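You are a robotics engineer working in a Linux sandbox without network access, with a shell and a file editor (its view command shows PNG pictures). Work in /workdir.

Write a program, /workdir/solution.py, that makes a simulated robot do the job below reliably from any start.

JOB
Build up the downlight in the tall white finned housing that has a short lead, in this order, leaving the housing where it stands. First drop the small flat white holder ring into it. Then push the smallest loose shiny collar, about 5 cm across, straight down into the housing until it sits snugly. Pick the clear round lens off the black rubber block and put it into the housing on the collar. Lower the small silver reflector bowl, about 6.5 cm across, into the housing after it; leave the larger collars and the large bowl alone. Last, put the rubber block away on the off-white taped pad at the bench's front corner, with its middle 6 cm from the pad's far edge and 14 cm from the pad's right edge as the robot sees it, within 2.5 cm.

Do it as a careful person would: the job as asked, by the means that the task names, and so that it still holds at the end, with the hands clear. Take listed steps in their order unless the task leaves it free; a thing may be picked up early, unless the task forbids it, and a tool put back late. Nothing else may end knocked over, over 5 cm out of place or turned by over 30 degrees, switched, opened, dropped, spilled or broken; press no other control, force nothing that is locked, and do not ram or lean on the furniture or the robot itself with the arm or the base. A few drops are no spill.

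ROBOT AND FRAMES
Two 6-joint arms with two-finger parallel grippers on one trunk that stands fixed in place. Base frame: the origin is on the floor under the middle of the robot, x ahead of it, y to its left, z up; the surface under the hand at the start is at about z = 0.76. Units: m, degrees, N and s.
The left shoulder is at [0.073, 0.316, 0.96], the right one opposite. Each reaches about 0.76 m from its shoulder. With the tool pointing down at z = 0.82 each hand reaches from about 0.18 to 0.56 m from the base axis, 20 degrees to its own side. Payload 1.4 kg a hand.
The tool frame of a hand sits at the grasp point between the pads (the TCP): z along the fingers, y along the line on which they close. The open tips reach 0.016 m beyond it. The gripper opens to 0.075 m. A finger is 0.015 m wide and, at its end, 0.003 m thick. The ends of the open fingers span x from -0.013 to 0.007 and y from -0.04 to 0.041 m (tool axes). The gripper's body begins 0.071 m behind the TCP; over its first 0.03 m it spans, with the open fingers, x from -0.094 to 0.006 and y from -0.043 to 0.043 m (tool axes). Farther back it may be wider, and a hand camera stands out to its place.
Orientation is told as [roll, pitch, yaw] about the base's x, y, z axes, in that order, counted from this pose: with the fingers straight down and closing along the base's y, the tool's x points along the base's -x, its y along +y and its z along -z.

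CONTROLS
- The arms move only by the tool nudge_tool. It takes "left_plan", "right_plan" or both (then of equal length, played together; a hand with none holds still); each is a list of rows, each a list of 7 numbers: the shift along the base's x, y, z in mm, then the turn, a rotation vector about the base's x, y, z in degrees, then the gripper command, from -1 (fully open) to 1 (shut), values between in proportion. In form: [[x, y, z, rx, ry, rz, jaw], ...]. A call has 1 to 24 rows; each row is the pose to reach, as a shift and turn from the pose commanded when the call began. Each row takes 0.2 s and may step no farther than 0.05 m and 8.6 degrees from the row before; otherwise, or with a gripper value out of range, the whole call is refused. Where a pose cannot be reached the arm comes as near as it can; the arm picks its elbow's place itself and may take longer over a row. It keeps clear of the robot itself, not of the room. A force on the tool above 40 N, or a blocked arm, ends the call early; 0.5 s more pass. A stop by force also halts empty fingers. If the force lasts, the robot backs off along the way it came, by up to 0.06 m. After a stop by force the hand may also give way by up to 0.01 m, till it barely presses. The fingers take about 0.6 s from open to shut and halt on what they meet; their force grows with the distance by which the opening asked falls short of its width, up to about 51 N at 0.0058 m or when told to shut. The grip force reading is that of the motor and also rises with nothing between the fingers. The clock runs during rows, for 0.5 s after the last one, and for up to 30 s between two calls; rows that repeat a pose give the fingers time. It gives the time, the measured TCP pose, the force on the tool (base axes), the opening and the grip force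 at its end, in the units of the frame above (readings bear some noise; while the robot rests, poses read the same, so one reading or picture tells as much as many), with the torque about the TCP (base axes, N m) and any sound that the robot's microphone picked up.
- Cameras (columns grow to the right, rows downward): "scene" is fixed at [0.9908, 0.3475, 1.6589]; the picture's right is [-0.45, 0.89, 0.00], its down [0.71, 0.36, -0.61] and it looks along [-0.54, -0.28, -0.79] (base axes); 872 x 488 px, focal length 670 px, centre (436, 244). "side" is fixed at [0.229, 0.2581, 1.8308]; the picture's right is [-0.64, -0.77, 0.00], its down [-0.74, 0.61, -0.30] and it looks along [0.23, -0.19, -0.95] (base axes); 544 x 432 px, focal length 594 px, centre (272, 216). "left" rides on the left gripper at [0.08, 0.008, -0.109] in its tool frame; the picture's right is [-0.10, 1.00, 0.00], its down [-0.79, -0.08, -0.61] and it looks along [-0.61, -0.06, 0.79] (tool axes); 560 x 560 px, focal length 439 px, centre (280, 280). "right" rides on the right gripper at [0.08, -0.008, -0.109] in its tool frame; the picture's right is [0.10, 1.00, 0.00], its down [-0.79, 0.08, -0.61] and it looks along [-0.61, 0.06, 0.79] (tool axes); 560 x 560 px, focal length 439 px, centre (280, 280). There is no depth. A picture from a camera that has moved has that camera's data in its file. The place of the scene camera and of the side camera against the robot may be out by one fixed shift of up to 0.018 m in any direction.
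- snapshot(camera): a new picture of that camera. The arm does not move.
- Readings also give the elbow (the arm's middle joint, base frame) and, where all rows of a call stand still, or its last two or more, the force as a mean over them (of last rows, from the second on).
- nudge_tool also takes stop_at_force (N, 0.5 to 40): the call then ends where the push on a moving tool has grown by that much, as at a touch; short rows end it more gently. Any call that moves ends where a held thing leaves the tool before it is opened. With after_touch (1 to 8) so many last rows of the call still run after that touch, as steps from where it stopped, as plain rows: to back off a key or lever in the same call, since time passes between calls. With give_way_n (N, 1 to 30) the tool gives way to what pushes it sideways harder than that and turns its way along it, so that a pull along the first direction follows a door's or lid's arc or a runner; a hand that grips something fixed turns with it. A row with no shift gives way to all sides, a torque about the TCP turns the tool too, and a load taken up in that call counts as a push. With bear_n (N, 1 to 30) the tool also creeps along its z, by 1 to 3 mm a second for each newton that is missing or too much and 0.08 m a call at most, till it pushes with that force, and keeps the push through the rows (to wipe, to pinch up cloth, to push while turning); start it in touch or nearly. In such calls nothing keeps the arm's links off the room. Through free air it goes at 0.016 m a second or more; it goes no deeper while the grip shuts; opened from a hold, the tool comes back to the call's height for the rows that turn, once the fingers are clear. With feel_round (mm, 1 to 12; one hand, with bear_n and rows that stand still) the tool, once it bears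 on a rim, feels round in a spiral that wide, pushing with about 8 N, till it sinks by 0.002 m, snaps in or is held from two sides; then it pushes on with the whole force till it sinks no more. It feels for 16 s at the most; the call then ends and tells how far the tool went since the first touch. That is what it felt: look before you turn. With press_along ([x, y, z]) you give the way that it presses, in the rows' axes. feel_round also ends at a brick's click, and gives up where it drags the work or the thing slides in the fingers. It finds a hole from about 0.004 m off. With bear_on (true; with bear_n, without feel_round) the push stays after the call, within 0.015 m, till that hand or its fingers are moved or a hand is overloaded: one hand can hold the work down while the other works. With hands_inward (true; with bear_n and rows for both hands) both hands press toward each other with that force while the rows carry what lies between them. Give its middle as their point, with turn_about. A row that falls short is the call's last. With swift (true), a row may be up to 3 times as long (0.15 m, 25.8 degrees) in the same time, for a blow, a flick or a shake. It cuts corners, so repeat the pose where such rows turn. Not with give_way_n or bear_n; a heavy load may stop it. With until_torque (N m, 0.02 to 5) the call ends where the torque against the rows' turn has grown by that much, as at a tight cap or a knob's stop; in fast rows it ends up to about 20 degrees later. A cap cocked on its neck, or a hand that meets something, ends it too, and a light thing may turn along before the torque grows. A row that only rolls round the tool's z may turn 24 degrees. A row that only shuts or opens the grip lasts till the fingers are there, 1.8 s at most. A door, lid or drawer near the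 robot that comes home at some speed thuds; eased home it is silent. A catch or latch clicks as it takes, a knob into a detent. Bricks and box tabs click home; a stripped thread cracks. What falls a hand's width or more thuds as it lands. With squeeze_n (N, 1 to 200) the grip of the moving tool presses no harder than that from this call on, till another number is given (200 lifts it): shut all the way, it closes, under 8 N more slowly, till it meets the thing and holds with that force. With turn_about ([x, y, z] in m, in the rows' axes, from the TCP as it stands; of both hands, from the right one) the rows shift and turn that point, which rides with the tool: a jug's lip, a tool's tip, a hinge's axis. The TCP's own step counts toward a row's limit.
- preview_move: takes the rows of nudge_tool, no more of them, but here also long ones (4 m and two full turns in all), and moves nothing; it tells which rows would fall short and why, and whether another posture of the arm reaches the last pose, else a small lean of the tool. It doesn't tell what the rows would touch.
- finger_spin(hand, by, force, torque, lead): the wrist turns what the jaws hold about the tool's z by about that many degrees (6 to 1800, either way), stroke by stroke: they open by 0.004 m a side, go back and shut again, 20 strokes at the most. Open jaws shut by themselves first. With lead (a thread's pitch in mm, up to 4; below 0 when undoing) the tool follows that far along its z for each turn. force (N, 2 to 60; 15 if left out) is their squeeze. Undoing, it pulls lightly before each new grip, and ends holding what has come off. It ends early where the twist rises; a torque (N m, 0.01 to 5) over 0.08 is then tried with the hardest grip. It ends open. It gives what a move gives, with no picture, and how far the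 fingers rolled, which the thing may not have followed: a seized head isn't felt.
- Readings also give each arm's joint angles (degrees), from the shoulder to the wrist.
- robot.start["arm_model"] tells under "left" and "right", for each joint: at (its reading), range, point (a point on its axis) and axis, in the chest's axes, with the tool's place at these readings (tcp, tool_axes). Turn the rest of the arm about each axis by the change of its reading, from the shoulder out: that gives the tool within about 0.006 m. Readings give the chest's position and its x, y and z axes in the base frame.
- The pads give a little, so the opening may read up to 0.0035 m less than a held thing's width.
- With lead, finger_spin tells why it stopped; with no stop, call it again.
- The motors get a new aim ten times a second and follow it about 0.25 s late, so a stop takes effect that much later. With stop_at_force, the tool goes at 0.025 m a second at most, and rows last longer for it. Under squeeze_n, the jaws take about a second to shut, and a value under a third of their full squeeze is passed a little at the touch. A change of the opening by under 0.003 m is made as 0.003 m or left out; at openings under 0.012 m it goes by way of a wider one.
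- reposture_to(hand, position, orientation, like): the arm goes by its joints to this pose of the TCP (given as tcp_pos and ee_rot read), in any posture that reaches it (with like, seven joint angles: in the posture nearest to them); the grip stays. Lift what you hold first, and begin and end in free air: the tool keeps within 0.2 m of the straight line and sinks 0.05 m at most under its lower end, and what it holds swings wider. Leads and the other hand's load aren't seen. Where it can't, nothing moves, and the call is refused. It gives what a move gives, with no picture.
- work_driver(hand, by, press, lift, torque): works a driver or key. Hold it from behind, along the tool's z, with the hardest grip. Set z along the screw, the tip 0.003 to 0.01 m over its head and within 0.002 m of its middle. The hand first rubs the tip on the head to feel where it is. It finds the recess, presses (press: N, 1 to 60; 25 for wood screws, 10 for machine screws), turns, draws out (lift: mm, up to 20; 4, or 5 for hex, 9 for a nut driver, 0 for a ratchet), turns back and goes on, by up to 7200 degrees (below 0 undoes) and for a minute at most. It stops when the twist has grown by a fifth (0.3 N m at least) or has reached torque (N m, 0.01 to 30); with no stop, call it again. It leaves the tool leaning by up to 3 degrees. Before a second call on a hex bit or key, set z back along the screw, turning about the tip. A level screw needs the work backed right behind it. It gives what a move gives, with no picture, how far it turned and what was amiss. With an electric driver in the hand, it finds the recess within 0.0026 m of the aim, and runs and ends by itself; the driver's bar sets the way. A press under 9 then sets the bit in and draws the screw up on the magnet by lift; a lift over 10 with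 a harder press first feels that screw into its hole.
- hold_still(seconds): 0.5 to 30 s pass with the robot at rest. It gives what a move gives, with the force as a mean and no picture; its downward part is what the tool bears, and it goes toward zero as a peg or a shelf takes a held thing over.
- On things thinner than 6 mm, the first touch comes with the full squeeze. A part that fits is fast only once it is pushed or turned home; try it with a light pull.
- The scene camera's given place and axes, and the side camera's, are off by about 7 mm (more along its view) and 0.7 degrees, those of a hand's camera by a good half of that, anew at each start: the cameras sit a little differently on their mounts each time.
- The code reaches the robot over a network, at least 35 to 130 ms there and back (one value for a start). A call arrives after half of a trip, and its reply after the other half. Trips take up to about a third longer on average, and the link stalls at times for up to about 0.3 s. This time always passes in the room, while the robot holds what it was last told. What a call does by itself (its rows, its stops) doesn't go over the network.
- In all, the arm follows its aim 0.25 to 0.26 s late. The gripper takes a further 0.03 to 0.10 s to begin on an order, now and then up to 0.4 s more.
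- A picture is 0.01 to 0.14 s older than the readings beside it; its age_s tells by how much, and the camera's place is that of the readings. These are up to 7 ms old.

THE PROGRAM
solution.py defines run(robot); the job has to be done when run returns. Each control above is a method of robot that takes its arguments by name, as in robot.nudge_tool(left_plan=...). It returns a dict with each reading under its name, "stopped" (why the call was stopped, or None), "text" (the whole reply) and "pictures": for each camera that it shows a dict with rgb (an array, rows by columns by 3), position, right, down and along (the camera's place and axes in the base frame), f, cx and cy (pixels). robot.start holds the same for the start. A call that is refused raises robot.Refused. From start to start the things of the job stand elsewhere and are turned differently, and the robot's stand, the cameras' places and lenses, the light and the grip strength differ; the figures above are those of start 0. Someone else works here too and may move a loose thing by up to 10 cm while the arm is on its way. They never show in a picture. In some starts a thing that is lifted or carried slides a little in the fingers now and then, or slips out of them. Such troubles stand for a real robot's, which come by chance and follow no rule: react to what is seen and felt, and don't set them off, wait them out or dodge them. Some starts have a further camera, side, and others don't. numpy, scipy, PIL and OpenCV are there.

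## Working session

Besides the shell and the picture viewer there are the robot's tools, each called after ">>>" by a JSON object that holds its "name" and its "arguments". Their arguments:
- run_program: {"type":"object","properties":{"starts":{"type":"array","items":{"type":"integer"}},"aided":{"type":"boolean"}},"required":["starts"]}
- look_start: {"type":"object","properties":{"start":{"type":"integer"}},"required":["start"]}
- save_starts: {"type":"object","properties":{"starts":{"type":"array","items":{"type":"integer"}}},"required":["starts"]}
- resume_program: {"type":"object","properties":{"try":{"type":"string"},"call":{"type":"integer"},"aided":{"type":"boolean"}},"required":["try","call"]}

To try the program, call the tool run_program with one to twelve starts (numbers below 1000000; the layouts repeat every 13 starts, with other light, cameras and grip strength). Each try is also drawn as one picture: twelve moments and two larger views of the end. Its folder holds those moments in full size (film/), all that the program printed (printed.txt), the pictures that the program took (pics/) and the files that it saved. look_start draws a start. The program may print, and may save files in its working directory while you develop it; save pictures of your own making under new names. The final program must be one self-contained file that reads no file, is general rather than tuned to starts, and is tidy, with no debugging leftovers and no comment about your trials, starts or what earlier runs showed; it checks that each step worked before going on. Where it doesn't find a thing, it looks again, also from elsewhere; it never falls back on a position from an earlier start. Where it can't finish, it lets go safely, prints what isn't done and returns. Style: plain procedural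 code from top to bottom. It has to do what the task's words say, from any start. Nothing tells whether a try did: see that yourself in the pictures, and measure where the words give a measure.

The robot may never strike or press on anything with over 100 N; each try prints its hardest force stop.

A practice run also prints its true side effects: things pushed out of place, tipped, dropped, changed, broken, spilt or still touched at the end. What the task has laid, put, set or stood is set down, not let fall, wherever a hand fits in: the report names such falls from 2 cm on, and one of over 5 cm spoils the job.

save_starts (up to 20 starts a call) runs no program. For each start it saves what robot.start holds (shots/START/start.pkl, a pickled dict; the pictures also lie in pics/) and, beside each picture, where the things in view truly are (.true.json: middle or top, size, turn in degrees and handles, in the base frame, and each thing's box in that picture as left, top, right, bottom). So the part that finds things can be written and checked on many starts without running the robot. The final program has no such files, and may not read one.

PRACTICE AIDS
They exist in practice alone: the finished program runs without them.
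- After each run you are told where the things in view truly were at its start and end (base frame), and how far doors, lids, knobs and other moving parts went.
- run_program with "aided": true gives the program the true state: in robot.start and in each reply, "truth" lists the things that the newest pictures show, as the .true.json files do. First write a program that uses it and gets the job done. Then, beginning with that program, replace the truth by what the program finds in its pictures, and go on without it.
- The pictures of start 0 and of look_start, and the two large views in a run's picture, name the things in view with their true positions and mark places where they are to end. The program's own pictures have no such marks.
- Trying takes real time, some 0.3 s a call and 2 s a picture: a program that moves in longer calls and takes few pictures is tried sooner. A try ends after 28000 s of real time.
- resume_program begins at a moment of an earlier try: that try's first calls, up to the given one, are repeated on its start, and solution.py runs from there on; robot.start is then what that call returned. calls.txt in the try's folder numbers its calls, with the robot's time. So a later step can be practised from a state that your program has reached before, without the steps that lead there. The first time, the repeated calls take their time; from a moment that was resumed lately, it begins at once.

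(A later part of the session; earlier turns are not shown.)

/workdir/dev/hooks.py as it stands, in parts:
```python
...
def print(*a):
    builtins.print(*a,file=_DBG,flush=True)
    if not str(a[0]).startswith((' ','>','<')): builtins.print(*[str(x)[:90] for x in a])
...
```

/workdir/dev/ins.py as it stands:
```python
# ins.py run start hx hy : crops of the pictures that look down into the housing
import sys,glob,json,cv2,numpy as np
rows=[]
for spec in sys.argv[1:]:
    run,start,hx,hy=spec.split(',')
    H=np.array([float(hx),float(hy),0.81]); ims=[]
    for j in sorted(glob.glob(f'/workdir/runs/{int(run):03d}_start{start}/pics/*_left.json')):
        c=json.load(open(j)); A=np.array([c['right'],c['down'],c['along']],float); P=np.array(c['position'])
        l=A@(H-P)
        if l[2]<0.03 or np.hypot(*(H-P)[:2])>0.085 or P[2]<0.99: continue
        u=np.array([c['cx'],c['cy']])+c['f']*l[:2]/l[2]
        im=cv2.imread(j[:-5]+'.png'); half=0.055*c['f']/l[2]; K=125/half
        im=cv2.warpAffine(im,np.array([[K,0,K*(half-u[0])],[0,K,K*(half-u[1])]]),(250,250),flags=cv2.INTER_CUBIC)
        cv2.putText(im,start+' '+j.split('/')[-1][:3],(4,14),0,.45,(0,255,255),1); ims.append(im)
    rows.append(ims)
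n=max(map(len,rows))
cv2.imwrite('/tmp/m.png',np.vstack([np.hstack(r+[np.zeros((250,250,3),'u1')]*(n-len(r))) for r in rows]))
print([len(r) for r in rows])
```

>>> {"name": "run_program", "arguments": {"starts": [1012,1013,1014,1015,1016,1017,1018,1019,1020,1021]}}

```text
start 1012: the program ran to its end; ended at 204 s after 223 calls; force stops 0; side effects: none; picture: runs/077_start1012/film.png
truly, at the start (base frame, m): holder ring middle [0.493, 0.3, 0.762], turned -178.0 degrees; downlight housing middle [0.543, 0.145, 0.794], turned 35.0 degrees; reflector collar middle [0.36, 0.04, 0.774], turned -90.0 degrees; first housing mouth top [0.543, 0.145, 0.775], turned 43.0 degrees; lens middle [0.34, 0.14, 0.785], turned -90.0 degrees; reflector middle [0.38, 0.24, 0.776], turned -90.0 degrees; rubber block middle [0.34, 0.14, 0.772], turned -90.0 degrees; taped work pad top [0.334, -0.182, 0.762], turned -90.0 degrees; right torque collar middle [0.325, -0.305, 0.971], turned to 60.0 degrees (shut 0.0, open 200.0); electric screwdriver middle [0.326, -0.305, 1.085], turned -60.0 degrees; right driver bit middle [0.324, -0.305, 0.917], turned to -0.0 degrees (shut 0.0, open 360.0); tissue paper middle [0.31, 0.356, 0.762], its own corners [[0.301, 0.353, 0.764], [0.306, 0.347, 0.76], [0.319, 0.358, 0.76], [0.313, 0.365, 0.76]], 100% lying open; right start lever middle [0.338, -0.326, 1.057], turned to -0.0 degrees (shut 0.0, open 4.0); tissue paper middle [0.264, -0.215, 0.762], its own corners [[0.224, -0.196, 0.762], [0.245, -0.255, 0.762], [0.303, -0.233, 0.762], [0.282, -0.175, 0.762]], 100% lying open; small downlight housing middle [0.491, -0.169, 0.783], turned -90.0 degrees; screw middle [0.528, -0.069, 0.762], turned 98.0 degrees
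truly, at the end (base frame, m): holder ring middle [0.542, 0.144, 0.778], turned 170.0 degrees; downlight housing middle [0.542, 0.144, 0.794], turned 35.0 degrees; reflector collar middle [0.541, 0.144, 0.79], turned -62.0 degrees; first housing mouth top [0.542, 0.144, 0.775], turned 43.0 degrees; lens middle [0.541, 0.143, 0.805], turned -105.0 degrees; reflector middle [0.542, 0.144, 0.812], turned -97.0 degrees; rubber block middle [0.411, -0.198, 0.774], turned -145.0 degrees; taped work pad top [0.334, -0.182, 0.762], turned -90.0 degrees; electric screwdriver middle [0.326, -0.305, 1.085], turned -60.0 degrees; right start lever middle [0.338, -0.326, 1.057], turned to -0.0 degrees (shut 0.0, open 4.0); right torque collar middle [0.325, -0.305, 0.971], turned to 60.0 degrees (shut 0.0, open 200.0); right driver bit middle [0.324, -0.305, 0.917], turned to -0.0 degrees (shut 0.0, open 360.0); tissue paper middle [0.31, 0.356, 0.762], its own corners [[0.301, 0.353, 0.764], [0.306, 0.347, 0.76], [0.319, 0.358, 0.76], [0.313, 0.365, 0.76]], 100% lying open; tissue paper middle [0.264, -0.215, 0.762], its own corners [[0.224, -0.196, 0.762], [0.245, -0.255, 0.762], [0.303, -0.233, 0.762], [0.282, -0.175, 0.762]], 100% lying open; small downlight housing middle [0.491, -0.169, 0.783], turned -90.0 degrees
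truly, parts that move: right torque collar turns from 0 (shut) to 200 (open) degrees: 60 at the start, 60 to 60 on the way, 60 at the end; right driver bit turns from 0 (shut) to 360 (open) degrees: -0 at the start, -0 to -0 on the way, -0 at the end; right start lever turns from 0 (shut) to 4 (open) degrees: -0 at the start, -0 to -0 on the way, -0 at the end
done

start 1013: the program ran to its end; ended at 208 s after 225 calls; force stops 0; side effects: none; picture: runs/077_start1013/film.png
truly, at the start (base frame, m): holder ring middle [0.437, 0.376, 0.762], turned 149.0 degrees; downlight housing middle [0.575, 0.148, 0.794], turned 71.0 degrees; reflector collar middle [0.41, 0.09, 0.774], turned -90.0 degrees; first housing mouth top [0.575, 0.148, 0.775], turned 79.0 degrees; lens middle [0.39, 0.19, 0.785], turned -90.0 degrees; reflector middle [0.43, 0.29, 0.776], turned -90.0 degrees; rubber block middle [0.39, 0.19, 0.772], turned -90.0 degrees; taped work pad top [0.384, -0.132, 0.762], turned -90.0 degrees; right torque collar middle [0.375, -0.255, 0.971], turned to 60.0 degrees (shut 0.0, open 200.0); electric screwdriver middle [0.376, -0.255, 1.085], turned -60.0 degrees; right driver bit middle [0.374, -0.255, 0.917], turned to -0.0 degrees (shut 0.0, open 360.0); right start lever middle [0.388, -0.276, 1.057], turned to -0.0 degrees (shut 0.0, open 4.0); tissue paper middle [0.314, -0.165, 0.762], its own corners [[0.274, -0.146, 0.762], [0.295, -0.205, 0.762], [0.353, -0.183, 0.762], [0.332, -0.125, 0.762]], 100% lying open; tissue paper middle [0.36, 0.406, 0.762], its own corners [[0.351, 0.403, 0.764], [0.356, 0.397, 0.76], [0.369, 0.408, 0.76], [0.363, 0.415, 0.76]], 100% lying open; small downlight housing middle [0.541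, -0.119, 0.783], turned -90.0 degrees; large reflector collar middle [0.418, 0.752, 0.78], turned -22.0 degrees
truly, at the end (base frame, m): holder ring middle [0.575, 0.149, 0.778], turned 55.0 degrees; downlight housing middle [0.575, 0.148, 0.794], turned 71.0 degrees; reflector collar middle [0.576, 0.151, 0.79], turned -74.0 degrees; first housing mouth top [0.575, 0.148, 0.775], turned 79.0 degrees; lens middle [0.575, 0.151, 0.805], turned -102.0 degrees; reflector middle [0.576, 0.148, 0.812], turned -104.0 degrees; rubber block middle [0.452, -0.144, 0.774], turned -135.0 degrees; taped work pad top [0.384, -0.132, 0.762], turned -90.0 degrees; electric screwdriver middle [0.376, -0.255, 1.085], turned -60.0 degrees; right start lever middle [0.388, -0.276, 1.057], turned to -0.0 degrees (shut 0.0, open 4.0); right torque collar middle [0.375, -0.255, 0.971], turned to 60.0 degrees (shut 0.0, open 200.0); right driver bit middle [0.374, -0.255, 0.917], turned to -0.0 degrees (shut 0.0, open 360.0); tissue paper middle [0.314, -0.165, 0.762], its own corners [[0.274, -0.146, 0.762], [0.295, -0.205, 0.762], [0.353, -0.183, 0.762], [0.332, -0.125, 0.762]], 100% lying open; tissue paper middle [0.36, 0.406, 0.762], its own corners [[0.351, 0.403, 0.764], [0.356, 0.397, 0.76], [0.369, 0.408, 0.76], [0.363, 0.415, 0.76]], 100% lying open
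truly, parts that move: right torque collar turns from 0 (shut) to 200 (open) degrees: 60 at the start, 60 to 60 on the way, 60 at the end; right driver bit turns from 0 (shut) to 360 (open) degrees: -0 at the start, -0 to -0 on the way, -0 at the end; right start lever turns from 0 (shut) to 4 (open) degrees: -0 at the start, -0 to -0 on the way, -0 at the end
done

start 1014: the program ran to its end; ended at 225 s after 239 calls; force stops 0; side effects: none; picture: runs/077_start1014/film.png
truly, at the start (base frame, m): holder ring middle [0.568, 0.358, 0.762], turned 149.0 degrees; downlight housing middle [0.655, 0.204, 0.794], turned -23.0 degrees; reflector collar middle [0.46, 0.14, 0.774], turned -90.0 degrees; first housing mouth top [0.655, 0.204, 0.775], turned -15.0 degrees; lens middle [0.44, 0.24, 0.785], turned -90.0 degrees; reflector middle [0.48, 0.34, 0.776], turned -90.0 degrees; rubber block middle [0.44, 0.24, 0.772], turned -90.0 degrees; taped work pad top [0.434, -0.082, 0.762], turned -90.0 degrees; right driver bit middle [0.425, -0.205, 0.917], turned to -0.0 degrees (shut 0.0, open 360.0); right torque collar middle [0.425, -0.205, 0.971], turned to 60.0 degrees (shut 0.0, open 200.0); tape roll middle [0.549, -0.268, 0.786], turned -90.0 degrees; right start lever middle [0.438, -0.226, 1.057], turned to -0.0 degrees (shut 0.0, open 4.0); tissue paper middle [0.364, -0.115, 0.762], its own corners [[0.324, -0.096, 0.762], [0.345, -0.155, 0.762], [0.403, -0.133, 0.762], [0.382, -0.075, 0.762]], 100% lying open; LED test bulb middle [0.467, -0.401, 0.69], turned 0.0 degrees; electric screwdriver middle [0.426, -0.205, 1.085], turned -60.0 degrees; right direction switch middle [0.404, -0.218, 1.143], slid to -0.0 (shut 0.0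, open 0.01)
truly, at the end (base frame, m): holder ring middle [0.654, 0.204, 0.778], turned 133.0 degrees; downlight housing middle [0.653, 0.205, 0.794], turned -23.0 degrees; reflector collar middle [0.654, 0.203, 0.79], turned -78.0 degrees; first housing mouth top [0.653, 0.205, 0.775], turned -15.0 degrees; lens middle [0.652, 0.204, 0.805], turned -99.0 degrees; reflector middle [0.653, 0.204, 0.812], turned -95.0 degrees; rubber block middle [0.506, -0.094, 0.774], turned -132.0 degrees; taped work pad top [0.434, -0.082, 0.762], turned -90.0 degrees; right driver bit middle [0.425, -0.205, 0.917], turned to -0.0 degrees (shut 0.0, open 360.0); right torque collar middle [0.425, -0.205, 0.971], turned to 60.0 degrees (shut 0.0, open 200.0); tape roll middle [0.549, -0.268, 0.786], turned -90.0 degrees; right start lever middle [0.438, -0.226, 1.057], turned to -0.0 degrees (shut 0.0, open 4.0); tissue paper middle [0.364, -0.115, 0.762], its own corners [[0.324, -0.096, 0.762], [0.345, -0.155, 0.762], [0.403, -0.133, 0.762], [0.382, -0.075, 0.762]], 100% lying open; LED test bulb middle [0.467, -0.401, 0.69], turned 0.0 degrees; electric screwdriver middle [0.426, -0.205, 1.085], turned -60.0 degrees; right direction switch middle [0.404, -0.218, 1.143], slid to -0.0 (shut 0.0, open 0.01)
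truly, parts that move: right driver bit turns from 0 (shut) to 360 (open) degrees: -0 at the start, -0 to -0 on the way, -0 at the end; right torque collar turns from 0 (shut) to 200 (open) degrees: 60 at the start, 60 to 60 on the way, 60 at the end; right start lever turns from 0 (shut) to 4 (open) degrees: -0 at the start, -0 to -0 on the way, -0 at the end; right direction switch slides from 0 (shut) to 10 (open) mm: -0 at the start, -0 to -0 on the way, -0 at the end; first housing left screw turns from 1800 (shut) to 0 (open) degrees: -0 at the start, -0 to -0 on the way, -0 at the end
reflector: the reflector is not to be seen under the hand
done

start 1015: the program ran to its end; ended at 218 s after 235 calls; force stops 0; side effects: none; picture: runs/077_start1015/film.png
truly, at the start (base frame, m): holder ring middle [0.569, 0.35, 0.762], turned 107.0 degrees; downlight housing middle [0.547, 0.088, 0.794], turned -76.0 degrees; reflector collar middle [0.36, 0.04, 0.774], turned -90.0 degrees; first housing mouth top [0.547, 0.088, 0.775], turned -68.0 degrees; lens middle [0.34, 0.14, 0.785], turned -90.0 degrees; reflector middle [0.38, 0.24, 0.776], turned -90.0 degrees; rubber block middle [0.34, 0.14, 0.772], turned -90.0 degrees; taped work pad top [0.334, -0.182, 0.762], turned -90.0 degrees; right torque collar middle [0.325, -0.305, 0.971], turned to 60.0 degrees (shut 0.0, open 200.0); electric screwdriver middle [0.326, -0.305, 1.085], turned -60.0 degrees; right driver bit middle [0.324, -0.305, 0.917], turned to -0.0 degrees (shut 0.0, open 360.0); right start lever middle [0.338, -0.326, 1.057], turned to -0.0 degrees (shut 0.0, open 4.0); tissue paper middle [0.264, -0.215, 0.762], its own corners [[0.224, -0.196, 0.762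], [0.245, -0.255, 0.762], [0.303, -0.233, 0.762], [0.282, -0.175, 0.762]], 100% lying open; tissue paper middle [0.31, 0.356, 0.762], its own corners [[0.301, 0.353, 0.764], [0.306, 0.347, 0.76], [0.319, 0.358, 0.76], [0.313, 0.365, 0.76]], 100% lying open; small downlight housing middle [0.491, -0.169, 0.783], turned -90.0 degrees; lead connector middle [0.46, 0.086, 0.763], turned -106.0 degrees
truly, at the end (base frame, m): downlight housing middle [0.547, 0.088, 0.794], turned -76.0 degrees; reflector collar middle [0.546, 0.087, 0.79], turned -72.0 degrees; first housing mouth top [0.547, 0.088, 0.775], turned -68.0 degrees; lens middle [0.546, 0.089, 0.805], turned -114.0 degrees; reflector middle [0.547, 0.088, 0.812], turned -102.0 degrees; rubber block middle [0.406, -0.192, 0.774], turned -145.0 degrees; taped work pad top [0.334, -0.182, 0.762], turned -90.0 degrees; electric screwdriver middle [0.326, -0.305, 1.085], turned -60.0 degrees; right start lever middle [0.338, -0.326, 1.057], turned to -0.0 degrees (shut 0.0, open 4.0); right torque collar middle [0.325, -0.305, 0.971], turned to 60.0 degrees (shut 0.0, open 200.0); right driver bit middle [0.324, -0.305, 0.917], turned to -0.0 degrees (shut 0.0, open 360.0); tissue paper middle [0.264, -0.215, 0.762], its own corners [[0.224, -0.196, 0.762], [0.245, -0.255, 0.762], [0.303, -0.233, 0.762], [0.282, -0.175, 0.762]], 100% lying open; tissue paper middle [0.31, 0.356, 0.762], its own corners [[0.301, 0.353, 0.764], [0.306, 0.347, 0.76], [0.319, 0.358, 0.76], [0.313, 0.365, 0.76]], 100% lying open; small downlight housing middle [0.491, -0.169, 0.783], turned -90.0 degrees; tape roll middle [0.449, -0.369, 0.786], turned -90.0 degrees
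truly, parts that move: right torque collar turns from 0 (shut) to 200 (open) degrees: 60 at the start, 60 to 60 on the way, 60 at the end; right driver bit turns from 0 (shut) to 360 (open) degrees: -0 at the start, -0 to -0 on the way, -0 at the end; right start lever turns from 0 (shut) to 4 (open) degrees: -0 at the start, -0 to -0 on the way, -0 at the end
block: the block is not to be seen under the hand
done

start 1016: the program ran to its end; ended at 198 s after 211 calls; force stops 0; side effects: none; picture: runs/077_start1016/film.png
truly, at the start (base frame, m): holder ring middle [0.56, 0.179, 0.762], turned 91.0 degrees; downlight housing middle [0.489, 0.065, 0.794], turned -85.0 degrees; reflector collar middle [0.36, 0.04, 0.774], turned -90.0 degrees; first housing mouth top [0.489, 0.065, 0.775], turned -77.0 degrees; lens middle [0.34, 0.14, 0.785], turned -90.0 degrees; reflector middle [0.38, 0.24, 0.776], turned -90.0 degrees; rubber block middle [0.34, 0.14, 0.772], turned -90.0 degrees; taped work pad top [0.334, -0.182, 0.762], turned -90.0 degrees; right torque collar middle [0.325, -0.305, 0.971], turned to 60.0 degrees (shut 0.0, open 200.0); electric screwdriver middle [0.326, -0.305, 1.085], turned -60.0 degrees; right driver bit middle [0.324, -0.305, 0.917], turned to -0.0 degrees (shut 0.0, open 360.0); right start lever middle [0.338, -0.326, 1.057], turned to -0.0 degrees (shut 0.0, open 4.0); right direction switch middle [0.304, -0.318, 1.143], slid to -0.0 (shut 0.0, open 0.01); lead connector middle [0.403, 0.077, 0.763], turned -115.0 degrees; tissue paper middle [0.264, -0.215, 0.762], its own corners [[0.224, -0.196, 0.762], [0.245, -0.255, 0.762], [0.303, -0.233, 0.762], [0.282, -0.175, 0.762]], 100% lying open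; tissue paper middle [0.31, 0.356, 0.762], its own corners [[0.301, 0.353, 0.764], [0.306, 0.347, 0.76], [0.319, 0.358, 0.76], [0.313, 0.365, 0.76]], 100% lying open
truly, at the end (base frame, m): downlight housing middle [0.489, 0.065, 0.794], turned -85.0 degrees; reflector collar middle [0.487, 0.068, 0.79], turned -73.0 degrees; first housing mouth top [0.489, 0.065, 0.775], turned -77.0 degrees; lens middle [0.486, 0.067, 0.805], turned -118.0 degrees; reflector middle [0.489, 0.065, 0.812], turned -108.0 degrees; rubber block middle [0.4, -0.195, 0.774], turned -145.0 degrees; taped work pad top [0.334, -0.182, 0.762], turned -90.0 degrees; right direction switch middle [0.304, -0.318, 1.143], slid to -0.0 (shut 0.0, open 0.01); electric screwdriver middle [0.326, -0.305, 1.085], turned -60.0 degrees; right start lever middle [0.338, -0.326, 1.057], turned to -0.0 degrees (shut 0.0, open 4.0); right torque collar middle [0.325, -0.305, 0.971], turned to 60.0 degrees (shut 0.0, open 200.0); right driver bit middle [0.324, -0.305, 0.917], turned to -0.0 degrees (shut 0.0, open 360.0); tissue paper middle [0.264, -0.215, 0.762], its own corners [[0.224, -0.196, 0.762], [0.245, -0.255, 0.762], [0.303, -0.233, 0.762], [0.282, -0.175, 0.762]], 100% lying open; tissue paper middle [0.31, 0.356, 0.762], its own corners [[0.301, 0.353, 0.764], [0.306, 0.347, 0.76], [0.319, 0.358, 0.76], [0.313, 0.365, 0.76]], 100% lying open; small downlight housing middle [0.491, -0.169, 0.783], turned -90.0 degrees; tape roll middle [0.449, -0.369, 0.786], turned -90.0 degrees
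truly, parts that move: right torque collar turns from 0 (shut) to 200 (open) degrees: 60 at the start, 60 to 60 on the way, 60 at the end; right driver bit turns from 0 (shut) to 360 (open) degrees: -0 at the start, -0 to -0 on the way, -0 at the end; right start lever turns from 0 (shut) to 4 (open) degrees: -0 at the start, -0 to -0 on the way, -0 at the end; right direction switch slides from 0 (shut) to 10 (open) mm: -0 at the start, -0 to -0 on the way, -0 at the end
done

start 1017: the program ran to its end; ended at 213 s after 252 calls; force stops 0; side effects: none; picture: runs/077_start1017/film.png
truly, at the start (base frame, m): holder ring middle [0.587, 0.343, 0.762], turned 147.0 degrees; downlight housing middle [0.467, 0.103, 0.794], turned -89.0 degrees; reflector collar middle [0.36, 0.04, 0.774], turned -90.0 degrees; first housing mouth top [0.467, 0.103, 0.775], turned -81.0 degrees; lens middle [0.34, 0.14, 0.785], turned -90.0 degrees; reflector middle [0.38, 0.24, 0.776], turned -90.0 degrees; rubber block middle [0.34, 0.14, 0.772], turned -90.0 degrees; taped work pad top [0.334, -0.182, 0.762], turned -90.0 degrees; right torque collar middle [0.325, -0.305, 0.971], turned to 60.0 degrees (shut 0.0, open 200.0); electric screwdriver middle [0.326, -0.305, 1.085], turned -60.0 degrees; right driver bit middle [0.324, -0.305, 0.917], turned to -0.0 degrees (shut 0.0, open 360.0); right start lever middle [0.338, -0.326, 1.057], turned to -0.0 degrees (shut 0.0, open 4.0); tissue paper middle [0.264, -0.215, 0.762], its own corners [[0.224, -0.196, 0.762], [0.245, -0.255, 0.762], [0.303, -0.233, 0.762], [0.282, -0.175, 0.762]], 100% lying open; tissue paper middle [0.31, 0.356, 0.762], its own corners [[0.301, 0.353, 0.764], [0.306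, 0.347, 0.76], [0.319, 0.358, 0.76], [0.313, 0.365, 0.76]], 100% lying open; lead connector middle [0.382, 0.12, 0.763], turned -119.0 degrees; downlight lead middle [0.418, 0.104, 0.764]
truly, at the end (base frame, m): holder ring middle [0.469, 0.094, 0.778], turned 114.0 degrees; downlight housing middle [0.467, 0.097, 0.794], turned -87.0 degrees; reflector collar middle [0.468, 0.094, 0.79], turned -73.0 degrees; first housing mouth top [0.467, 0.097, 0.775], turned -79.0 degrees; lens middle [0.47, 0.094, 0.805], turned -118.0 degrees; reflector middle [0.468, 0.097, 0.812], turned -104.0 degrees; rubber block middle [0.413, -0.197, 0.774], turned -148.0 degrees; taped work pad top [0.334, -0.182, 0.762], turned -90.0 degrees; electric screwdriver middle [0.326, -0.305, 1.085], turned -60.0 degrees; right start lever middle [0.338, -0.326, 1.057], turned to -0.0 degrees (shut 0.0, open 4.0); right torque collar middle [0.325, -0.305, 0.971], turned to 60.0 degrees (shut 0.0, open 200.0); right driver bit middle [0.324, -0.305, 0.917], turned to -0.0 degrees (shut 0.0, open 360.0); tissue paper middle [0.264, -0.215, 0.762], its own corners [[0.224, -0.196, 0.762], [0.245, -0.255, 0.762], [0.303, -0.233, 0.762], [0.282, -0.175, 0.762]], 100% lying open; tissue paper middle [0.31, 0.356, 0.762], its own corners [[0.301, 0.353, 0.764], [0.306, 0.347, 0.76], [0.319, 0.358, 0.76], [0.313, 0.365, 0.76]], 100% lying open; small downlight housing middle [0.491, -0.169, 0.783], turned -90.0 degrees
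truly, parts that move: right torque collar turns from 0 (shut) to 200 (open) degrees: 60 at the start, 60 to 60 on the way, 60 at the end; right driver bit turns from 0 (shut) to 360 (open) degrees: -0 at the start, -0 to -0 on the way, -0 at the end; right start lever turns from 0 (shut) to 4 (open) degrees: -0 at the start, -0 to -0 on the way, -0 at the end
done

start 1018: the program ran to its end; ended at 208 s after 224 calls; force stops 0; side effects: none; picture: runs/077_start1018/film.png
truly, at the start (base frame, m): holder ring middle [0.552, 0.354, 0.762], turned -3.0 degrees; downlight housing middle [0.626, 0.158, 0.794], turned -125.0 degrees; reflector collar middle [0.41, 0.04, 0.774], turned -90.0 degrees; first housing mouth top [0.626, 0.158, 0.775], turned -117.0 degrees; reflector middle [0.43, 0.24, 0.776], turned -90.0 degrees; rubber block middle [0.39, 0.14, 0.772], turned -90.0 degrees; taped work pad top [0.384, -0.182, 0.762], turned -90.0 degrees; right driver bit middle [0.375, -0.305, 0.917], turned to -0.0 degrees (shut 0.0, open 360.0); right torque collar middle [0.375, -0.305, 0.971], turned to 60.0 degrees (shut 0.0, open 200.0); tape roll middle [0.499, -0.368, 0.786], turned -90.0 degrees; right start lever middle [0.388, -0.326, 1.057], turned to -0.0 degrees (shut 0.0, open 4.0); LED test bulb middle [0.417, -0.501, 0.69], turned 0.0 degrees; tissue paper middle [0.314, -0.215, 0.762], its own corners [[0.274, -0.196, 0.762], [0.295, -0.255, 0.762], [0.353, -0.233, 0.762], [0.332, -0.175, 0.762]], 100% lying open; electric screwdriver middle [0.376, -0.305, 1.085], turned -60.0 degrees; rail light plug middle [0.554, -0.511, 0.701], turned 180.0 degrees; small downlight housing middle [0.541, -0.169, 0.783], turned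 -90.0 degrees
truly, at the end (base frame, m): holder ring middle [0.624, 0.158, 0.778], turned -27.0 degrees; downlight housing middle [0.626, 0.158, 0.794], turned -126.0 degrees; reflector collar middle [0.624, 0.158, 0.79], turned -68.0 degrees; first housing mouth top [0.626, 0.158, 0.775], turned -118.0 degrees; lens middle [0.626, 0.159, 0.805], turned -107.0 degrees; reflector middle [0.626, 0.158, 0.812], turned -95.0 degrees; rubber block middle [0.457, -0.203, 0.774], turned -145.0 degrees; taped work pad top [0.384, -0.182, 0.762], turned -90.0 degrees; right torque collar middle [0.375, -0.305, 0.971], turned to 60.0 degrees (shut 0.0, open 200.0); small downlight housing middle [0.541, -0.169, 0.783], turned -90.0 degrees; tape roll middle [0.499, -0.368, 0.786], turned -90.0 degrees; right start lever middle [0.388, -0.326, 1.057], turned to -0.0 degrees (shut 0.0, open 4.0); tissue paper middle [0.314, -0.215, 0.762], its own corners [[0.274, -0.196, 0.762], [0.295, -0.255, 0.762], [0.353, -0.233, 0.762], [0.332, -0.175, 0.762]], 100% lying open; LED test bulb middle [0.417, -0.501, 0.69], turned 0.0 degrees; electric screwdriver middle [0.376, -0.305, 1.085], turned -60.0 degrees; rail light plug middle [0.554, -0.511, 0.701], turned 180.0 degrees
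truly, parts that move: right driver bit turns from 0 (shut) to 360 (open) degrees: -0 at the start, -0 to -0 on the way, -0 at the end; right torque collar turns from 0 (shut) to 200 (open) degrees: 60 at the start, 60 to 60 on the way, 60 at the end; right start lever turns from 0 (shut) to 4 (open) degrees: -0 at the start, -0 to -0 on the way, -0 at the end
stopped: it found no way there; nothing moved
not done: block

start 1019: the program ran to its end; ended at 209 s after 223 calls; force stops 0; side effects: none; picture: runs/077_start1019/film.png
truly, at the start (base frame, m): holder ring middle [0.516, 0.435, 0.762], turned -82.0 degrees; downlight housing middle [0.598, 0.131, 0.794], turned -64.0 degrees; reflector collar middle [0.41, 0.09, 0.774], turned -90.0 degrees; first housing mouth top [0.598, 0.131, 0.775], turned -56.0 degrees; reflector middle [0.43, 0.29, 0.776], turned -90.0 degrees; rubber block middle [0.39, 0.19, 0.772], turned -90.0 degrees; taped work pad top [0.384, -0.132, 0.762], turned -90.0 degrees; right driver bit middle [0.375, -0.255, 0.917], turned to -0.0 degrees (shut 0.0, open 360.0); right torque collar middle [0.375, -0.255, 0.971], turned to 60.0 degrees (shut 0.0, open 200.0); tape roll middle [0.499, -0.318, 0.786], turned -90.0 degrees; LED test bulb middle [0.417, -0.451, 0.69], turned 0.0 degrees; right start lever middle [0.388, -0.276, 1.057], turned to -0.0 degrees (shut 0.0, open 4.0); rail light plug middle [0.554, -0.461, 0.701], turned 180.0 degrees; electric screwdriver middle [0.376, -0.255, 1.085], turned -60.0 degrees; tissue paper middle [0.314, -0.165, 0.762], its own corners [[0.274, -0.146, 0.762], [0.295, -0.205, 0.762], [0.353, -0.183, 0.762], [0.332, -0.125, 0.762]], 100% lying open; test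 lamp switch middle [0.61, -0.469, 0.703], turned to -11.0 degrees (shut -11.0, open 11.0)
truly, at the end (base frame, m): downlight housing middle [0.598, 0.131, 0.794], turned -63.0 degrees; reflector collar middle [0.6, 0.133, 0.79], turned -76.0 degrees; first housing mouth top [0.598, 0.131, 0.775], turned -55.0 degrees; reflector middle [0.598, 0.13, 0.811], turned -106.0 degrees; rubber block middle [0.452, -0.147, 0.774], turned -138.0 degrees; taped work pad top [0.384, -0.132, 0.762], turned -90.0 degrees; right driver bit middle [0.375, -0.255, 0.917], turned to -0.0 degrees (shut 0.0, open 360.0); right torque collar middle [0.375, -0.255, 0.971], turned to 60.0 degrees (shut 0.0, open 200.0); tape roll middle [0.499, -0.318, 0.786], turned -90.0 degrees; LED test bulb middle [0.417, -0.451, 0.69], turned 0.0 degrees; right start lever middle [0.388, -0.276, 1.057], turned to -0.0 degrees (shut 0.0, open 4.0); rail light plug middle [0.554, -0.461, 0.701], turned 180.0 degrees; electric screwdriver middle [0.376, -0.255, 1.085], turned -60.0 degrees; tissue paper middle [0.314, -0.165, 0.762], its own corners [[0.274, -0.146, 0.762], [0.295, -0.205, 0.762], [0.353, -0.183, 0.762], [0.332, -0.125, 0.762]], 100% lying open; test lamp switch middle [0.61, -0.469, 0.703], turned to -11.0 degrees (shut -11.0, open 11.0); screwdriver mains switch middle [0.63, -0.469, 0.701], turned to 11.0 degrees (shut -11.0, open 11.0)
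truly, parts that move: right driver bit turns from 0 (shut) to 360 (open) degrees: -0 at the start, -0 to -0 on the way, -0 at the end; right torque collar turns from 0 (shut) to 200 (open) degrees: 60 at the start, 60 to 60 on the way, 60 at the end; right start lever turns from 0 (shut) to 4 (open) degrees: -0 at the start, -0 to -0 on the way, -0 at the end; test lamp switch turns from -11 (shut) to 11 (open) degrees: -11 at the start, -11 to -11 on the way, -11 at the end; screwdriver mains switch turns from -11 (shut) to 11 (open) degrees: 11 at the start, 11 to 11 on the way, 11 at the end
done

start 1020: the program ran to its end; ended at 204 s after 222 calls; force stops 0; side effects: none; picture: runs/077_start1020/film.png
truly, at the start (base frame, m): holder ring middle [0.515, 0.127, 0.762], turned 3.0 degrees; downlight housing middle [0.593, 0.011, 0.794], turned -10.0 degrees; reflector collar middle [0.41, -0.06, 0.774], turned -90.0 degrees; first housing mouth top [0.593, 0.011, 0.775], turned -2.0 degrees; lens middle [0.39, 0.04, 0.785], turned -90.0 degrees; reflector middle [0.43, 0.14, 0.776], turned -90.0 degrees; rubber block middle [0.39, 0.04, 0.772], turned -90.0 degrees; taped work pad top [0.384, -0.282, 0.762], turned -90.0 degrees; right torque collar middle [0.375, -0.405, 0.971], turned to 60.0 degrees (shut 0.0, open 200.0); electric screwdriver middle [0.376, -0.405, 1.085], turned -60.0 degrees; right driver bit middle [0.374, -0.405, 0.917], turned to -0.0 degrees (shut 0.0, open 360.0); right start lever middle [0.388, -0.426, 1.057], turned to -0.0 degrees (shut 0.0, open 4.0); tissue paper middle [0.313, -0.315, 0.762], its own corners [[0.274, -0.296, 0.762], [0.295, -0.355, 0.762], [0.353, -0.333, 0.762], [0.332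, -0.275, 0.762]], 100% lying open; large reflector collar middle [0.418, 0.602, 0.78], turned -22.0 degrees; tissue paper middle [0.36, 0.256, 0.762], its own corners [[0.351, 0.253, 0.764], [0.356, 0.247, 0.76], [0.369, 0.258, 0.76], [0.363, 0.265, 0.76]], 100% lying open; small downlight housing middle [0.541, -0.269, 0.783], turned -90.0 degrees
truly, at the end (base frame, m): holder ring middle [0.592, 0.011, 0.778], turned -7.0 degrees; downlight housing middle [0.593, 0.011, 0.794], turned -11.0 degrees; reflector collar middle [0.593, 0.01, 0.79], turned -73.0 degrees; first housing mouth top [0.593, 0.011, 0.775], turned -3.0 degrees; lens middle [0.593, 0.01, 0.805], turned -122.0 degrees; reflector middle [0.593, 0.011, 0.812], turned -96.0 degrees; rubber block middle [0.461, -0.307, 0.774], turned -91.0 degrees; taped work pad top [0.384, -0.282, 0.762], turned -90.0 degrees; electric screwdriver middle [0.376, -0.405, 1.085], turned -60.0 degrees; right torque collar middle [0.375, -0.405, 0.971], turned to 60.0 degrees (shut 0.0, open 200.0); right start lever middle [0.388, -0.426, 1.057], turned to -0.0 degrees (shut 0.0, open 4.0); right driver bit middle [0.374, -0.405, 0.917], turned to -0.0 degrees (shut 0.0, open 360.0); tissue paper middle [0.36, 0.256, 0.762], its own corners [[0.351, 0.253, 0.764], [0.356, 0.247, 0.76], [0.369, 0.258, 0.76], [0.363, 0.265, 0.76]], 100% lying open; tissue paper middle [0.313, -0.315, 0.762], its own corners [[0.274, -0.296, 0.762], [0.295, -0.355, 0.762], [0.353, -0.333, 0.762], [0.332, -0.275, 0.762]], 100% lying open; large reflector collar middle [0.418, 0.602, 0.78], turned -22.0 degrees
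truly, parts that move: right torque collar turns from 0 (shut) to 200 (open) degrees: 60 at the start, 60 to 60 on the way, 60 at the end; right driver bit turns from 0 (shut) to 360 (open) degrees: -0 at the start, -0 to -0 on the way, -0 at the end; right start lever turns from 0 (shut) to 4 (open) degrees: -0 at the start, -0 to -0 on the way, -0 at the end; first housing left screw turns from 1800 (shut) to 0 (open) degrees: -0 at the start, -0 to -0 on the way, -0 at the end
done

start 1021: the program ran to its end; ended at 204 s after 238 calls; force stops 0; side effects: none; picture: runs/077_start1021/film.png
truly, at the start (base frame, m): holder ring middle [0.6, 0.202, 0.762], turned -92.0 degrees; downlight housing middle [0.597, 0.033, 0.794], turned 115.0 degrees; reflector collar middle [0.41, -0.01, 0.774], turned -90.0 degrees; first housing mouth top [0.597, 0.033, 0.775], turned 123.0 degrees; lens middle [0.39, 0.09, 0.785], turned -90.0 degrees; reflector middle [0.43, 0.19, 0.776], turned -90.0 degrees; rubber block middle [0.39, 0.09, 0.772], turned -90.0 degrees; taped work pad top [0.384, -0.232, 0.762], turned -90.0 degrees; right torque collar middle [0.375, -0.355, 0.971], turned to 60.0 degrees (shut 0.0, open 200.0); electric screwdriver middle [0.376, -0.355, 1.085], turned -60.0 degrees; right driver bit middle [0.374, -0.355, 0.917], turned to -0.0 degrees (shut 0.0, open 360.0); tissue paper middle [0.36, 0.306, 0.762], its own corners [[0.351, 0.303, 0.764], [0.356, 0.297, 0.76], [0.369, 0.308, 0.76], [0.363, 0.315, 0.76]], 100% lying open; tissue paper middle [0.314, -0.265, 0.762], its own corners [[0.274, -0.246, 0.762], [0.295, -0.305, 0.762], [0.353, -0.283, 0.762], [0.332, -0.225, 0.762]], 100% lying open; right start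 lever middle [0.388, -0.376, 1.057], turned to -0.0 degrees (shut 0.0, open 4.0); large reflector collar middle [0.418, 0.652, 0.78], turned -22.0 degrees; small downlight housing middle [0.541, -0.219, 0.783], turned -90.0 degrees
truly, at the end (base frame, m): holder ring middle [0.599, 0.033, 0.777], turned -86.0 degrees; downlight housing middle [0.596, 0.033, 0.794], turned 116.0 degrees; reflector collar middle [0.595, 0.033, 0.791], turned -73.0 degrees; first housing mouth top [0.596, 0.033, 0.775], turned 124.0 degrees; lens middle [0.592, 0.034, 0.807], turned -109.0 degrees; reflector middle [0.595, 0.034, 0.81], turned -99.0 degrees; rubber block middle [0.449, -0.244, 0.774], turned -85.0 degrees; taped work pad top [0.384, -0.232, 0.762], turned -90.0 degrees; electric screwdriver middle [0.376, -0.355, 1.085], turned -60.0 degrees; right torque collar middle [0.375, -0.355, 0.971], turned to 60.0 degrees (shut 0.0, open 200.0); right start lever middle [0.388, -0.376, 1.057], turned to -0.0 degrees (shut 0.0, open 4.0); right driver bit middle [0.374, -0.355, 0.917], turned to -0.0 degrees (shut 0.0, open 360.0); tissue paper middle [0.314, -0.265, 0.762], its own corners [[0.274, -0.246, 0.762], [0.295, -0.305, 0.762], [0.353, -0.283, 0.762], [0.332, -0.225, 0.762]], 100% lying open; tissue paper middle [0.36, 0.306, 0.762], its own corners [[0.351, 0.303, 0.764], [0.356, 0.297, 0.76], [0.369, 0.308, 0.76], [0.363, 0.315, 0.76]], 100% lying open
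truly, parts that move: right torque collar turns from 0 (shut) to 200 (open) degrees: 60 at the start, 60 to 60 on the way, 60 at the end; right driver bit turns from 0 (shut) to 360 (open) degrees: -0 at the start, -0 to -0 on the way, -0 at the end; right start lever turns from 0 (shut) to 4 (open) degrees: -0 at the start, -0 to -0 on the way, -0 at the end; first housing right screw turns from 1800 (shut) to 0 (open) degrees: -0 at the start, -0 to -0 on the way, -0 at the end
done
```

```bash
cd /workdir; rm -f /tmp/m.png; python3 dev/ins.py 77,1021,0.597,0.033 77,1019,0.598,0.131 77,1015,0.547,0.088 77,1016,0.489,0.065; tail -14 runs/077_start1018/calls.txt | tr '\n' ';'
```

```text
[6, 5, 5, 5]
210 194.2 s snapshot;211 195.1 s reposture_to;212 196.0 s reposture_to;213 196.8 s reposture_to;214 197.6 s reposture_to;215 198.4 s reposture_to;216 199.3 s reposture_to;217 200.1 s reposture_to;218 200.9 s reposture_to;219 202.6 s nudge_tool;220 203.5 s reposture_to;221 204.3 s reposture_to;222 206.1 s hold_still;223 207.7 s nudge_tool;
```

View /tmp/m.png

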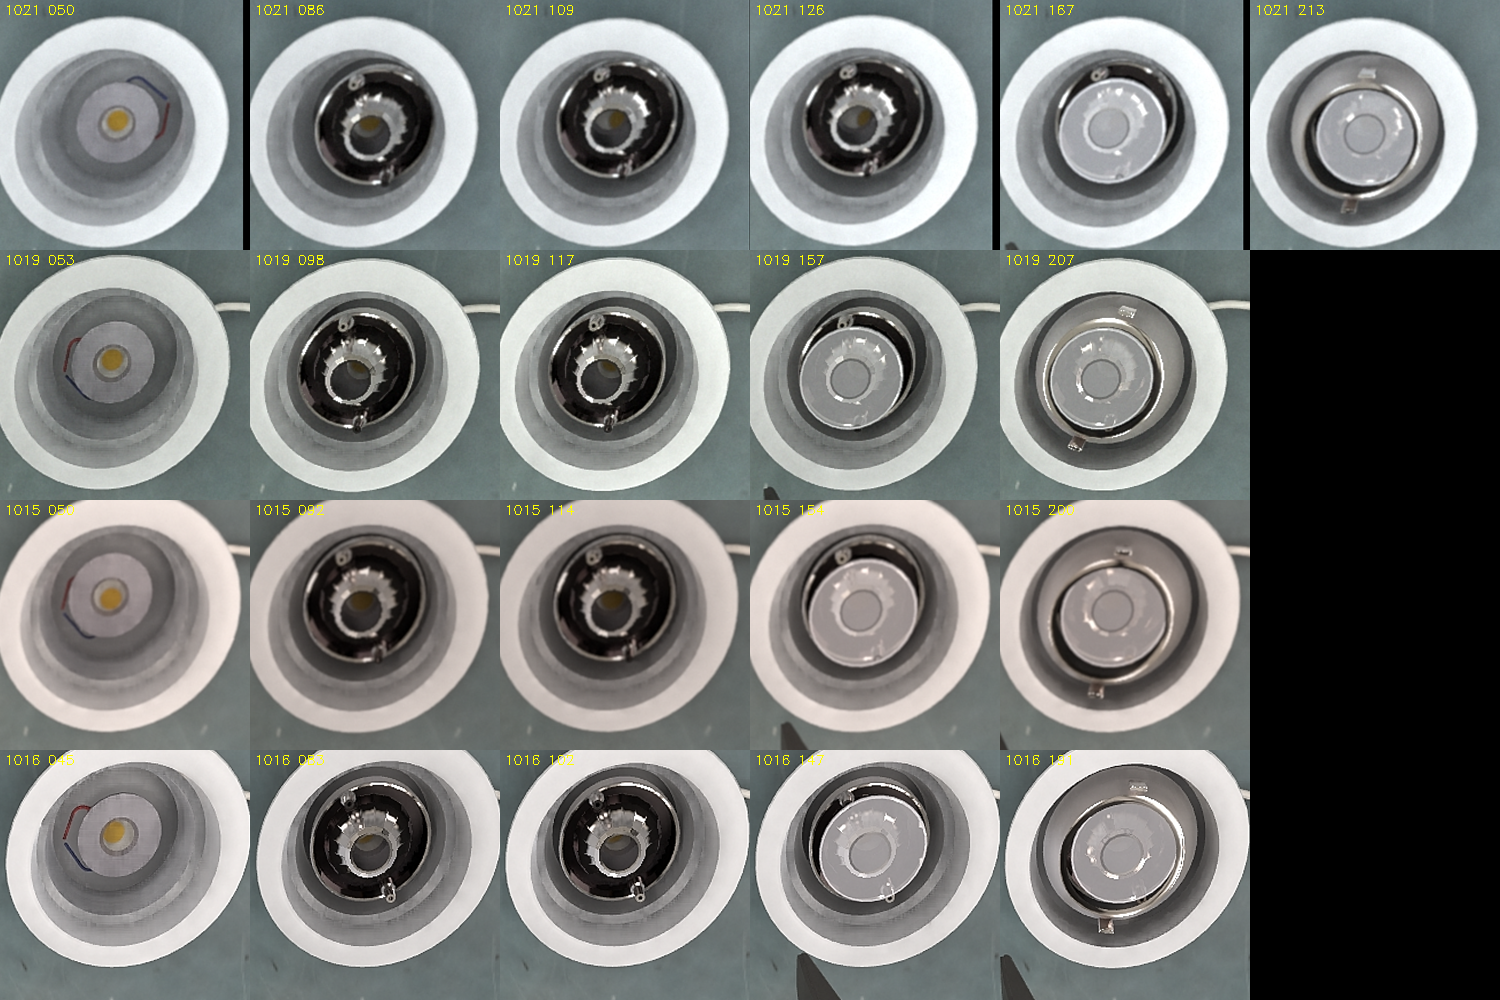

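```bash
cd /workdir; sed -n 52,80p runs/077_start1021/calls.txt | tr '\n' ';'; echo; ls runs/077_start1021/pics/*left.png | sed 's/.*\///; s/_left.png//' | head -24 | tr '\n' ' '; cat > solution.py <<'E'
def run(robot):
    r = robot.snapshot(camera="left")
    s = robot.start
    print("tcp", s.get("left_tcp_pos"), s.get("left_ee_rot"), "gap", s.get("left_finger_gap"))
    for t in r.get("truth", []):
        if t["name"] in ("holder ring", "reflector collar", "downlight housing"):
            print(t["name"], t["centre"], t.get("tilt"), t.get("foot_top_z"))
E
```

```text
52 45.1 s reposture_to;53 46.0 s reposture_to;54 46.0 s snapshot;55 46.9 s reposture_to;56 47.0 s snapshot;57 47.9 s reposture_to;58 50.5 s nudge_tool;59 51.3 s reposture_to;60 51.4 s snapshot;61 52.3 s reposture_to;62 53.2 s reposture_to;63 54.2 s reposture_to;64 55.3 s reposture_to;65 56.1 s reposture_to;66 56.2 s snapshot;67 57.1 s reposture_to;68 57.2 s snapshot;69 58.0 s reposture_to;70 58.1 s snapshot;71 59.5 s nudge_tool;72 63.9 s nudge_tool;73 64.7 s reposture_to;74 65.6 s reposture_to;75 67.0 s reposture_to;76 67.0 s snapshot;77 68.6 s nudge_tool;78 70.0 s reposture_to;79 70.9 s reposture_to;80 70.9 s snapshot;
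000 009 010 016 021 023 031 038 040 042 050 056 061 063 068 075 077 079 086 091 093 109 114 116 
```

>>> {"name": "resume_program", "arguments": {"try": "runs/077_start1021", "call": 69, "aided": true}}

```text
start 1021: the program ran to its end; ended at 58 s after 1 calls; force stops 0; side effects: reflector/cap is still touched; picture: runs/078_start1021/film.png
truly, at the start (base frame, m): holder ring middle [0.6, 0.202, 0.762], turned -92.0 degrees; downlight housing middle [0.597, 0.033, 0.794], turned 115.0 degrees; reflector collar middle [0.41, -0.01, 0.774], turned -90.0 degrees; first housing mouth top [0.597, 0.033, 0.775], turned 123.0 degrees; lens middle [0.39, 0.09, 0.785], turned -90.0 degrees; reflector middle [0.43, 0.19, 0.776], turned -90.0 degrees; rubber block middle [0.39, 0.09, 0.772], turned -90.0 degrees; taped work pad top [0.384, -0.232, 0.762], turned -90.0 degrees; right torque collar middle [0.375, -0.355, 0.971], turned to 60.0 degrees (shut 0.0, open 200.0); electric screwdriver middle [0.376, -0.355, 1.085], turned -60.0 degrees; right driver bit middle [0.374, -0.355, 0.917], turned to -0.0 degrees (shut 0.0, open 360.0); tissue paper middle [0.36, 0.306, 0.762], its own corners [[0.351, 0.303, 0.764], [0.356, 0.297, 0.76], [0.369, 0.308, 0.76], [0.363, 0.315, 0.76]], 100% lying open; tissue paper middle [0.314, -0.265, 0.762], its own corners [[0.274, -0.246, 0.762], [0.295, -0.305, 0.762], [0.353, -0.283, 0.762], [0.332, -0.225, 0.762]], 100% lying open; right start lever middle [0.388, -0.376, 1.057], turned to -0.0 degrees (shut 0.0, open 4.0); large reflector collar middle [0.418, 0.652, 0.78], turned -22.0 degrees; small downlight housing middle [0.541, -0.219, 0.783], turned -90.0 degrees
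truly, at the end (base frame, m): holder ring middle [0.597, 0.034, 0.778], turned -88.0 degrees; downlight housing middle [0.597, 0.033, 0.794], turned 115.0 degrees; reflector collar middle [0.595, 0.034, 0.824], turned -74.0 degrees; first housing mouth top [0.597, 0.033, 0.775], turned 123.0 degrees; lens middle [0.39, 0.09, 0.785], turned -90.0 degrees; reflector middle [0.43, 0.19, 0.776], turned -90.0 degrees; rubber block middle [0.39, 0.09, 0.772], turned -90.0 degrees; taped work pad top [0.384, -0.232, 0.762], turned -90.0 degrees; downlight lead middle [0.643, 0.052, 0.764]; lead connector middle [0.682, 0.051, 0.763], turned 85.0 degrees; screw middle [0.614, -0.112, 0.762], turned 106.0 degrees; screw middle [0.59, -0.115, 0.762], turned 104.0 degrees; screw middle [0.607, -0.113, 0.762], turned -78.0 degrees; screw middle [0.598, -0.117, 0.762], turned 100.0 degrees; screw middle [0.598, -0.116, 0.766], turned -80.0 degrees; screw middle [0.608, -0.117, 0.766], turned -58.0 degrees
truly, parts that move: right torque collar turns from 0 (shut) to 200 (open) degrees: 60 at the start, 60 to 60 on the way, 60 at the end; right driver bit turns from 0 (shut) to 360 (open) degrees: -0 at the start, -0 to -0 on the way, -0 at the end; right start lever turns from 0 (shut) to 4 (open) degrees: -0 at the start, -0 to -0 on the way, -0 at the end
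tcp [0.5941, 0.0293, 0.8382] [0.4, -34.6, -27.0] gap 0.051
holder ring [0.597, 0.034, 0.778] 0 [0.776, 0.779]
downlight housing [0.597, 0.033, 0.794] 0 [0.76, 0.828]
reflector collar [0.595, 0.034, 0.824] 1 [0.809, 0.838]
```

>>> {"name": "resume_program", "arguments": {"try": "runs/077_start1021", "call": 75, "aided": true}}

```text
start 1021: the program ran to its end; ended at 67 s after 1 calls; force stops 0; side effects: none; picture: runs/079_start1021/film.png
truly, at the start (base frame, m): holder ring middle [0.6, 0.202, 0.762], turned -92.0 degrees; downlight housing middle [0.597, 0.033, 0.794], turned 115.0 degrees; reflector collar middle [0.41, -0.01, 0.774], turned -90.0 degrees; first housing mouth top [0.597, 0.033, 0.775], turned 123.0 degrees; lens middle [0.39, 0.09, 0.785], turned -90.0 degrees; reflector middle [0.43, 0.19, 0.776], turned -90.0 degrees; rubber block middle [0.39, 0.09, 0.772], turned -90.0 degrees; taped work pad top [0.384, -0.232, 0.762], turned -90.0 degrees; right torque collar middle [0.375, -0.355, 0.971], turned to 60.0 degrees (shut 0.0, open 200.0); electric screwdriver middle [0.376, -0.355, 1.085], turned -60.0 degrees; right driver bit middle [0.374, -0.355, 0.917], turned to -0.0 degrees (shut 0.0, open 360.0); tissue paper middle [0.36, 0.306, 0.762], its own corners [[0.351, 0.303, 0.764], [0.356, 0.297, 0.76], [0.369, 0.308, 0.76], [0.363, 0.315, 0.76]], 100% lying open; tissue paper middle [0.314, -0.265, 0.762], its own corners [[0.274, -0.246, 0.762], [0.295, -0.305, 0.762], [0.353, -0.283, 0.762], [0.332, -0.225, 0.762]], 100% lying open; right start lever middle [0.388, -0.376, 1.057], turned to -0.0 degrees (shut 0.0, open 4.0); large reflector collar middle [0.418, 0.652, 0.78], turned -22.0 degrees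; small downlight housing middle [0.541, -0.219, 0.783], turned -90.0 degrees
truly, at the end (base frame, m): holder ring middle [0.598, 0.034, 0.778], turned -88.0 degrees; downlight housing middle [0.597, 0.033, 0.794], turned 115.0 degrees; reflector collar middle [0.593, 0.034, 0.792], turned -74.0 degrees; first housing mouth top [0.597, 0.033, 0.775], turned 123.0 degrees; lens middle [0.39, 0.09, 0.785], turned -90.0 degrees; reflector middle [0.43, 0.19, 0.776], turned -90.0 degrees; rubber block middle [0.39, 0.09, 0.772], turned -90.0 degrees; taped work pad top [0.384, -0.232, 0.762], turned -90.0 degrees; downlight lead middle [0.643, 0.052, 0.764]; lead connector middle [0.682, 0.051, 0.763], turned 85.0 degrees; screw bag middle [0.673, -0.112, 0.783]; electric screwdriver middle [0.376, -0.355, 1.085], turned -60.0 degrees; right torque collar middle [0.375, -0.355, 0.971], turned to 60.0 degrees (shut 0.0, open 200.0); right start lever middle [0.388, -0.376, 1.057], turned to -0.0 degrees (shut 0.0, open 4.0); right driver bit middle [0.374, -0.355, 0.917], turned to -0.0 degrees (shut 0.0, open 360.0); small downlight housing middle [0.541, -0.219, 0.783], turned -90.0 degrees
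truly, parts that move: right torque collar turns from 0 (shut) to 200 (open) degrees: 60 at the start, 60 to 60 on the way, 60 at the end; right driver bit turns from 0 (shut) to 360 (open) degrees: -0 at the start, -0 to -0 on the way, -0 at the end; right start lever turns from 0 (shut) to 4 (open) degrees: -0 at the start, -0 to -0 on the way, -0 at the end
tcp [0.6192, 0.0441, 0.9354] [-28.0, 7.4, 78.9] gap 0.0
holder ring [0.598, 0.034, 0.778] 0 [0.776, 0.779]
downlight housing [0.597, 0.033, 0.794] 0 [0.76, 0.828]
reflector collar [0.593, 0.034, 0.792] 4 [0.775, 0.808]
```

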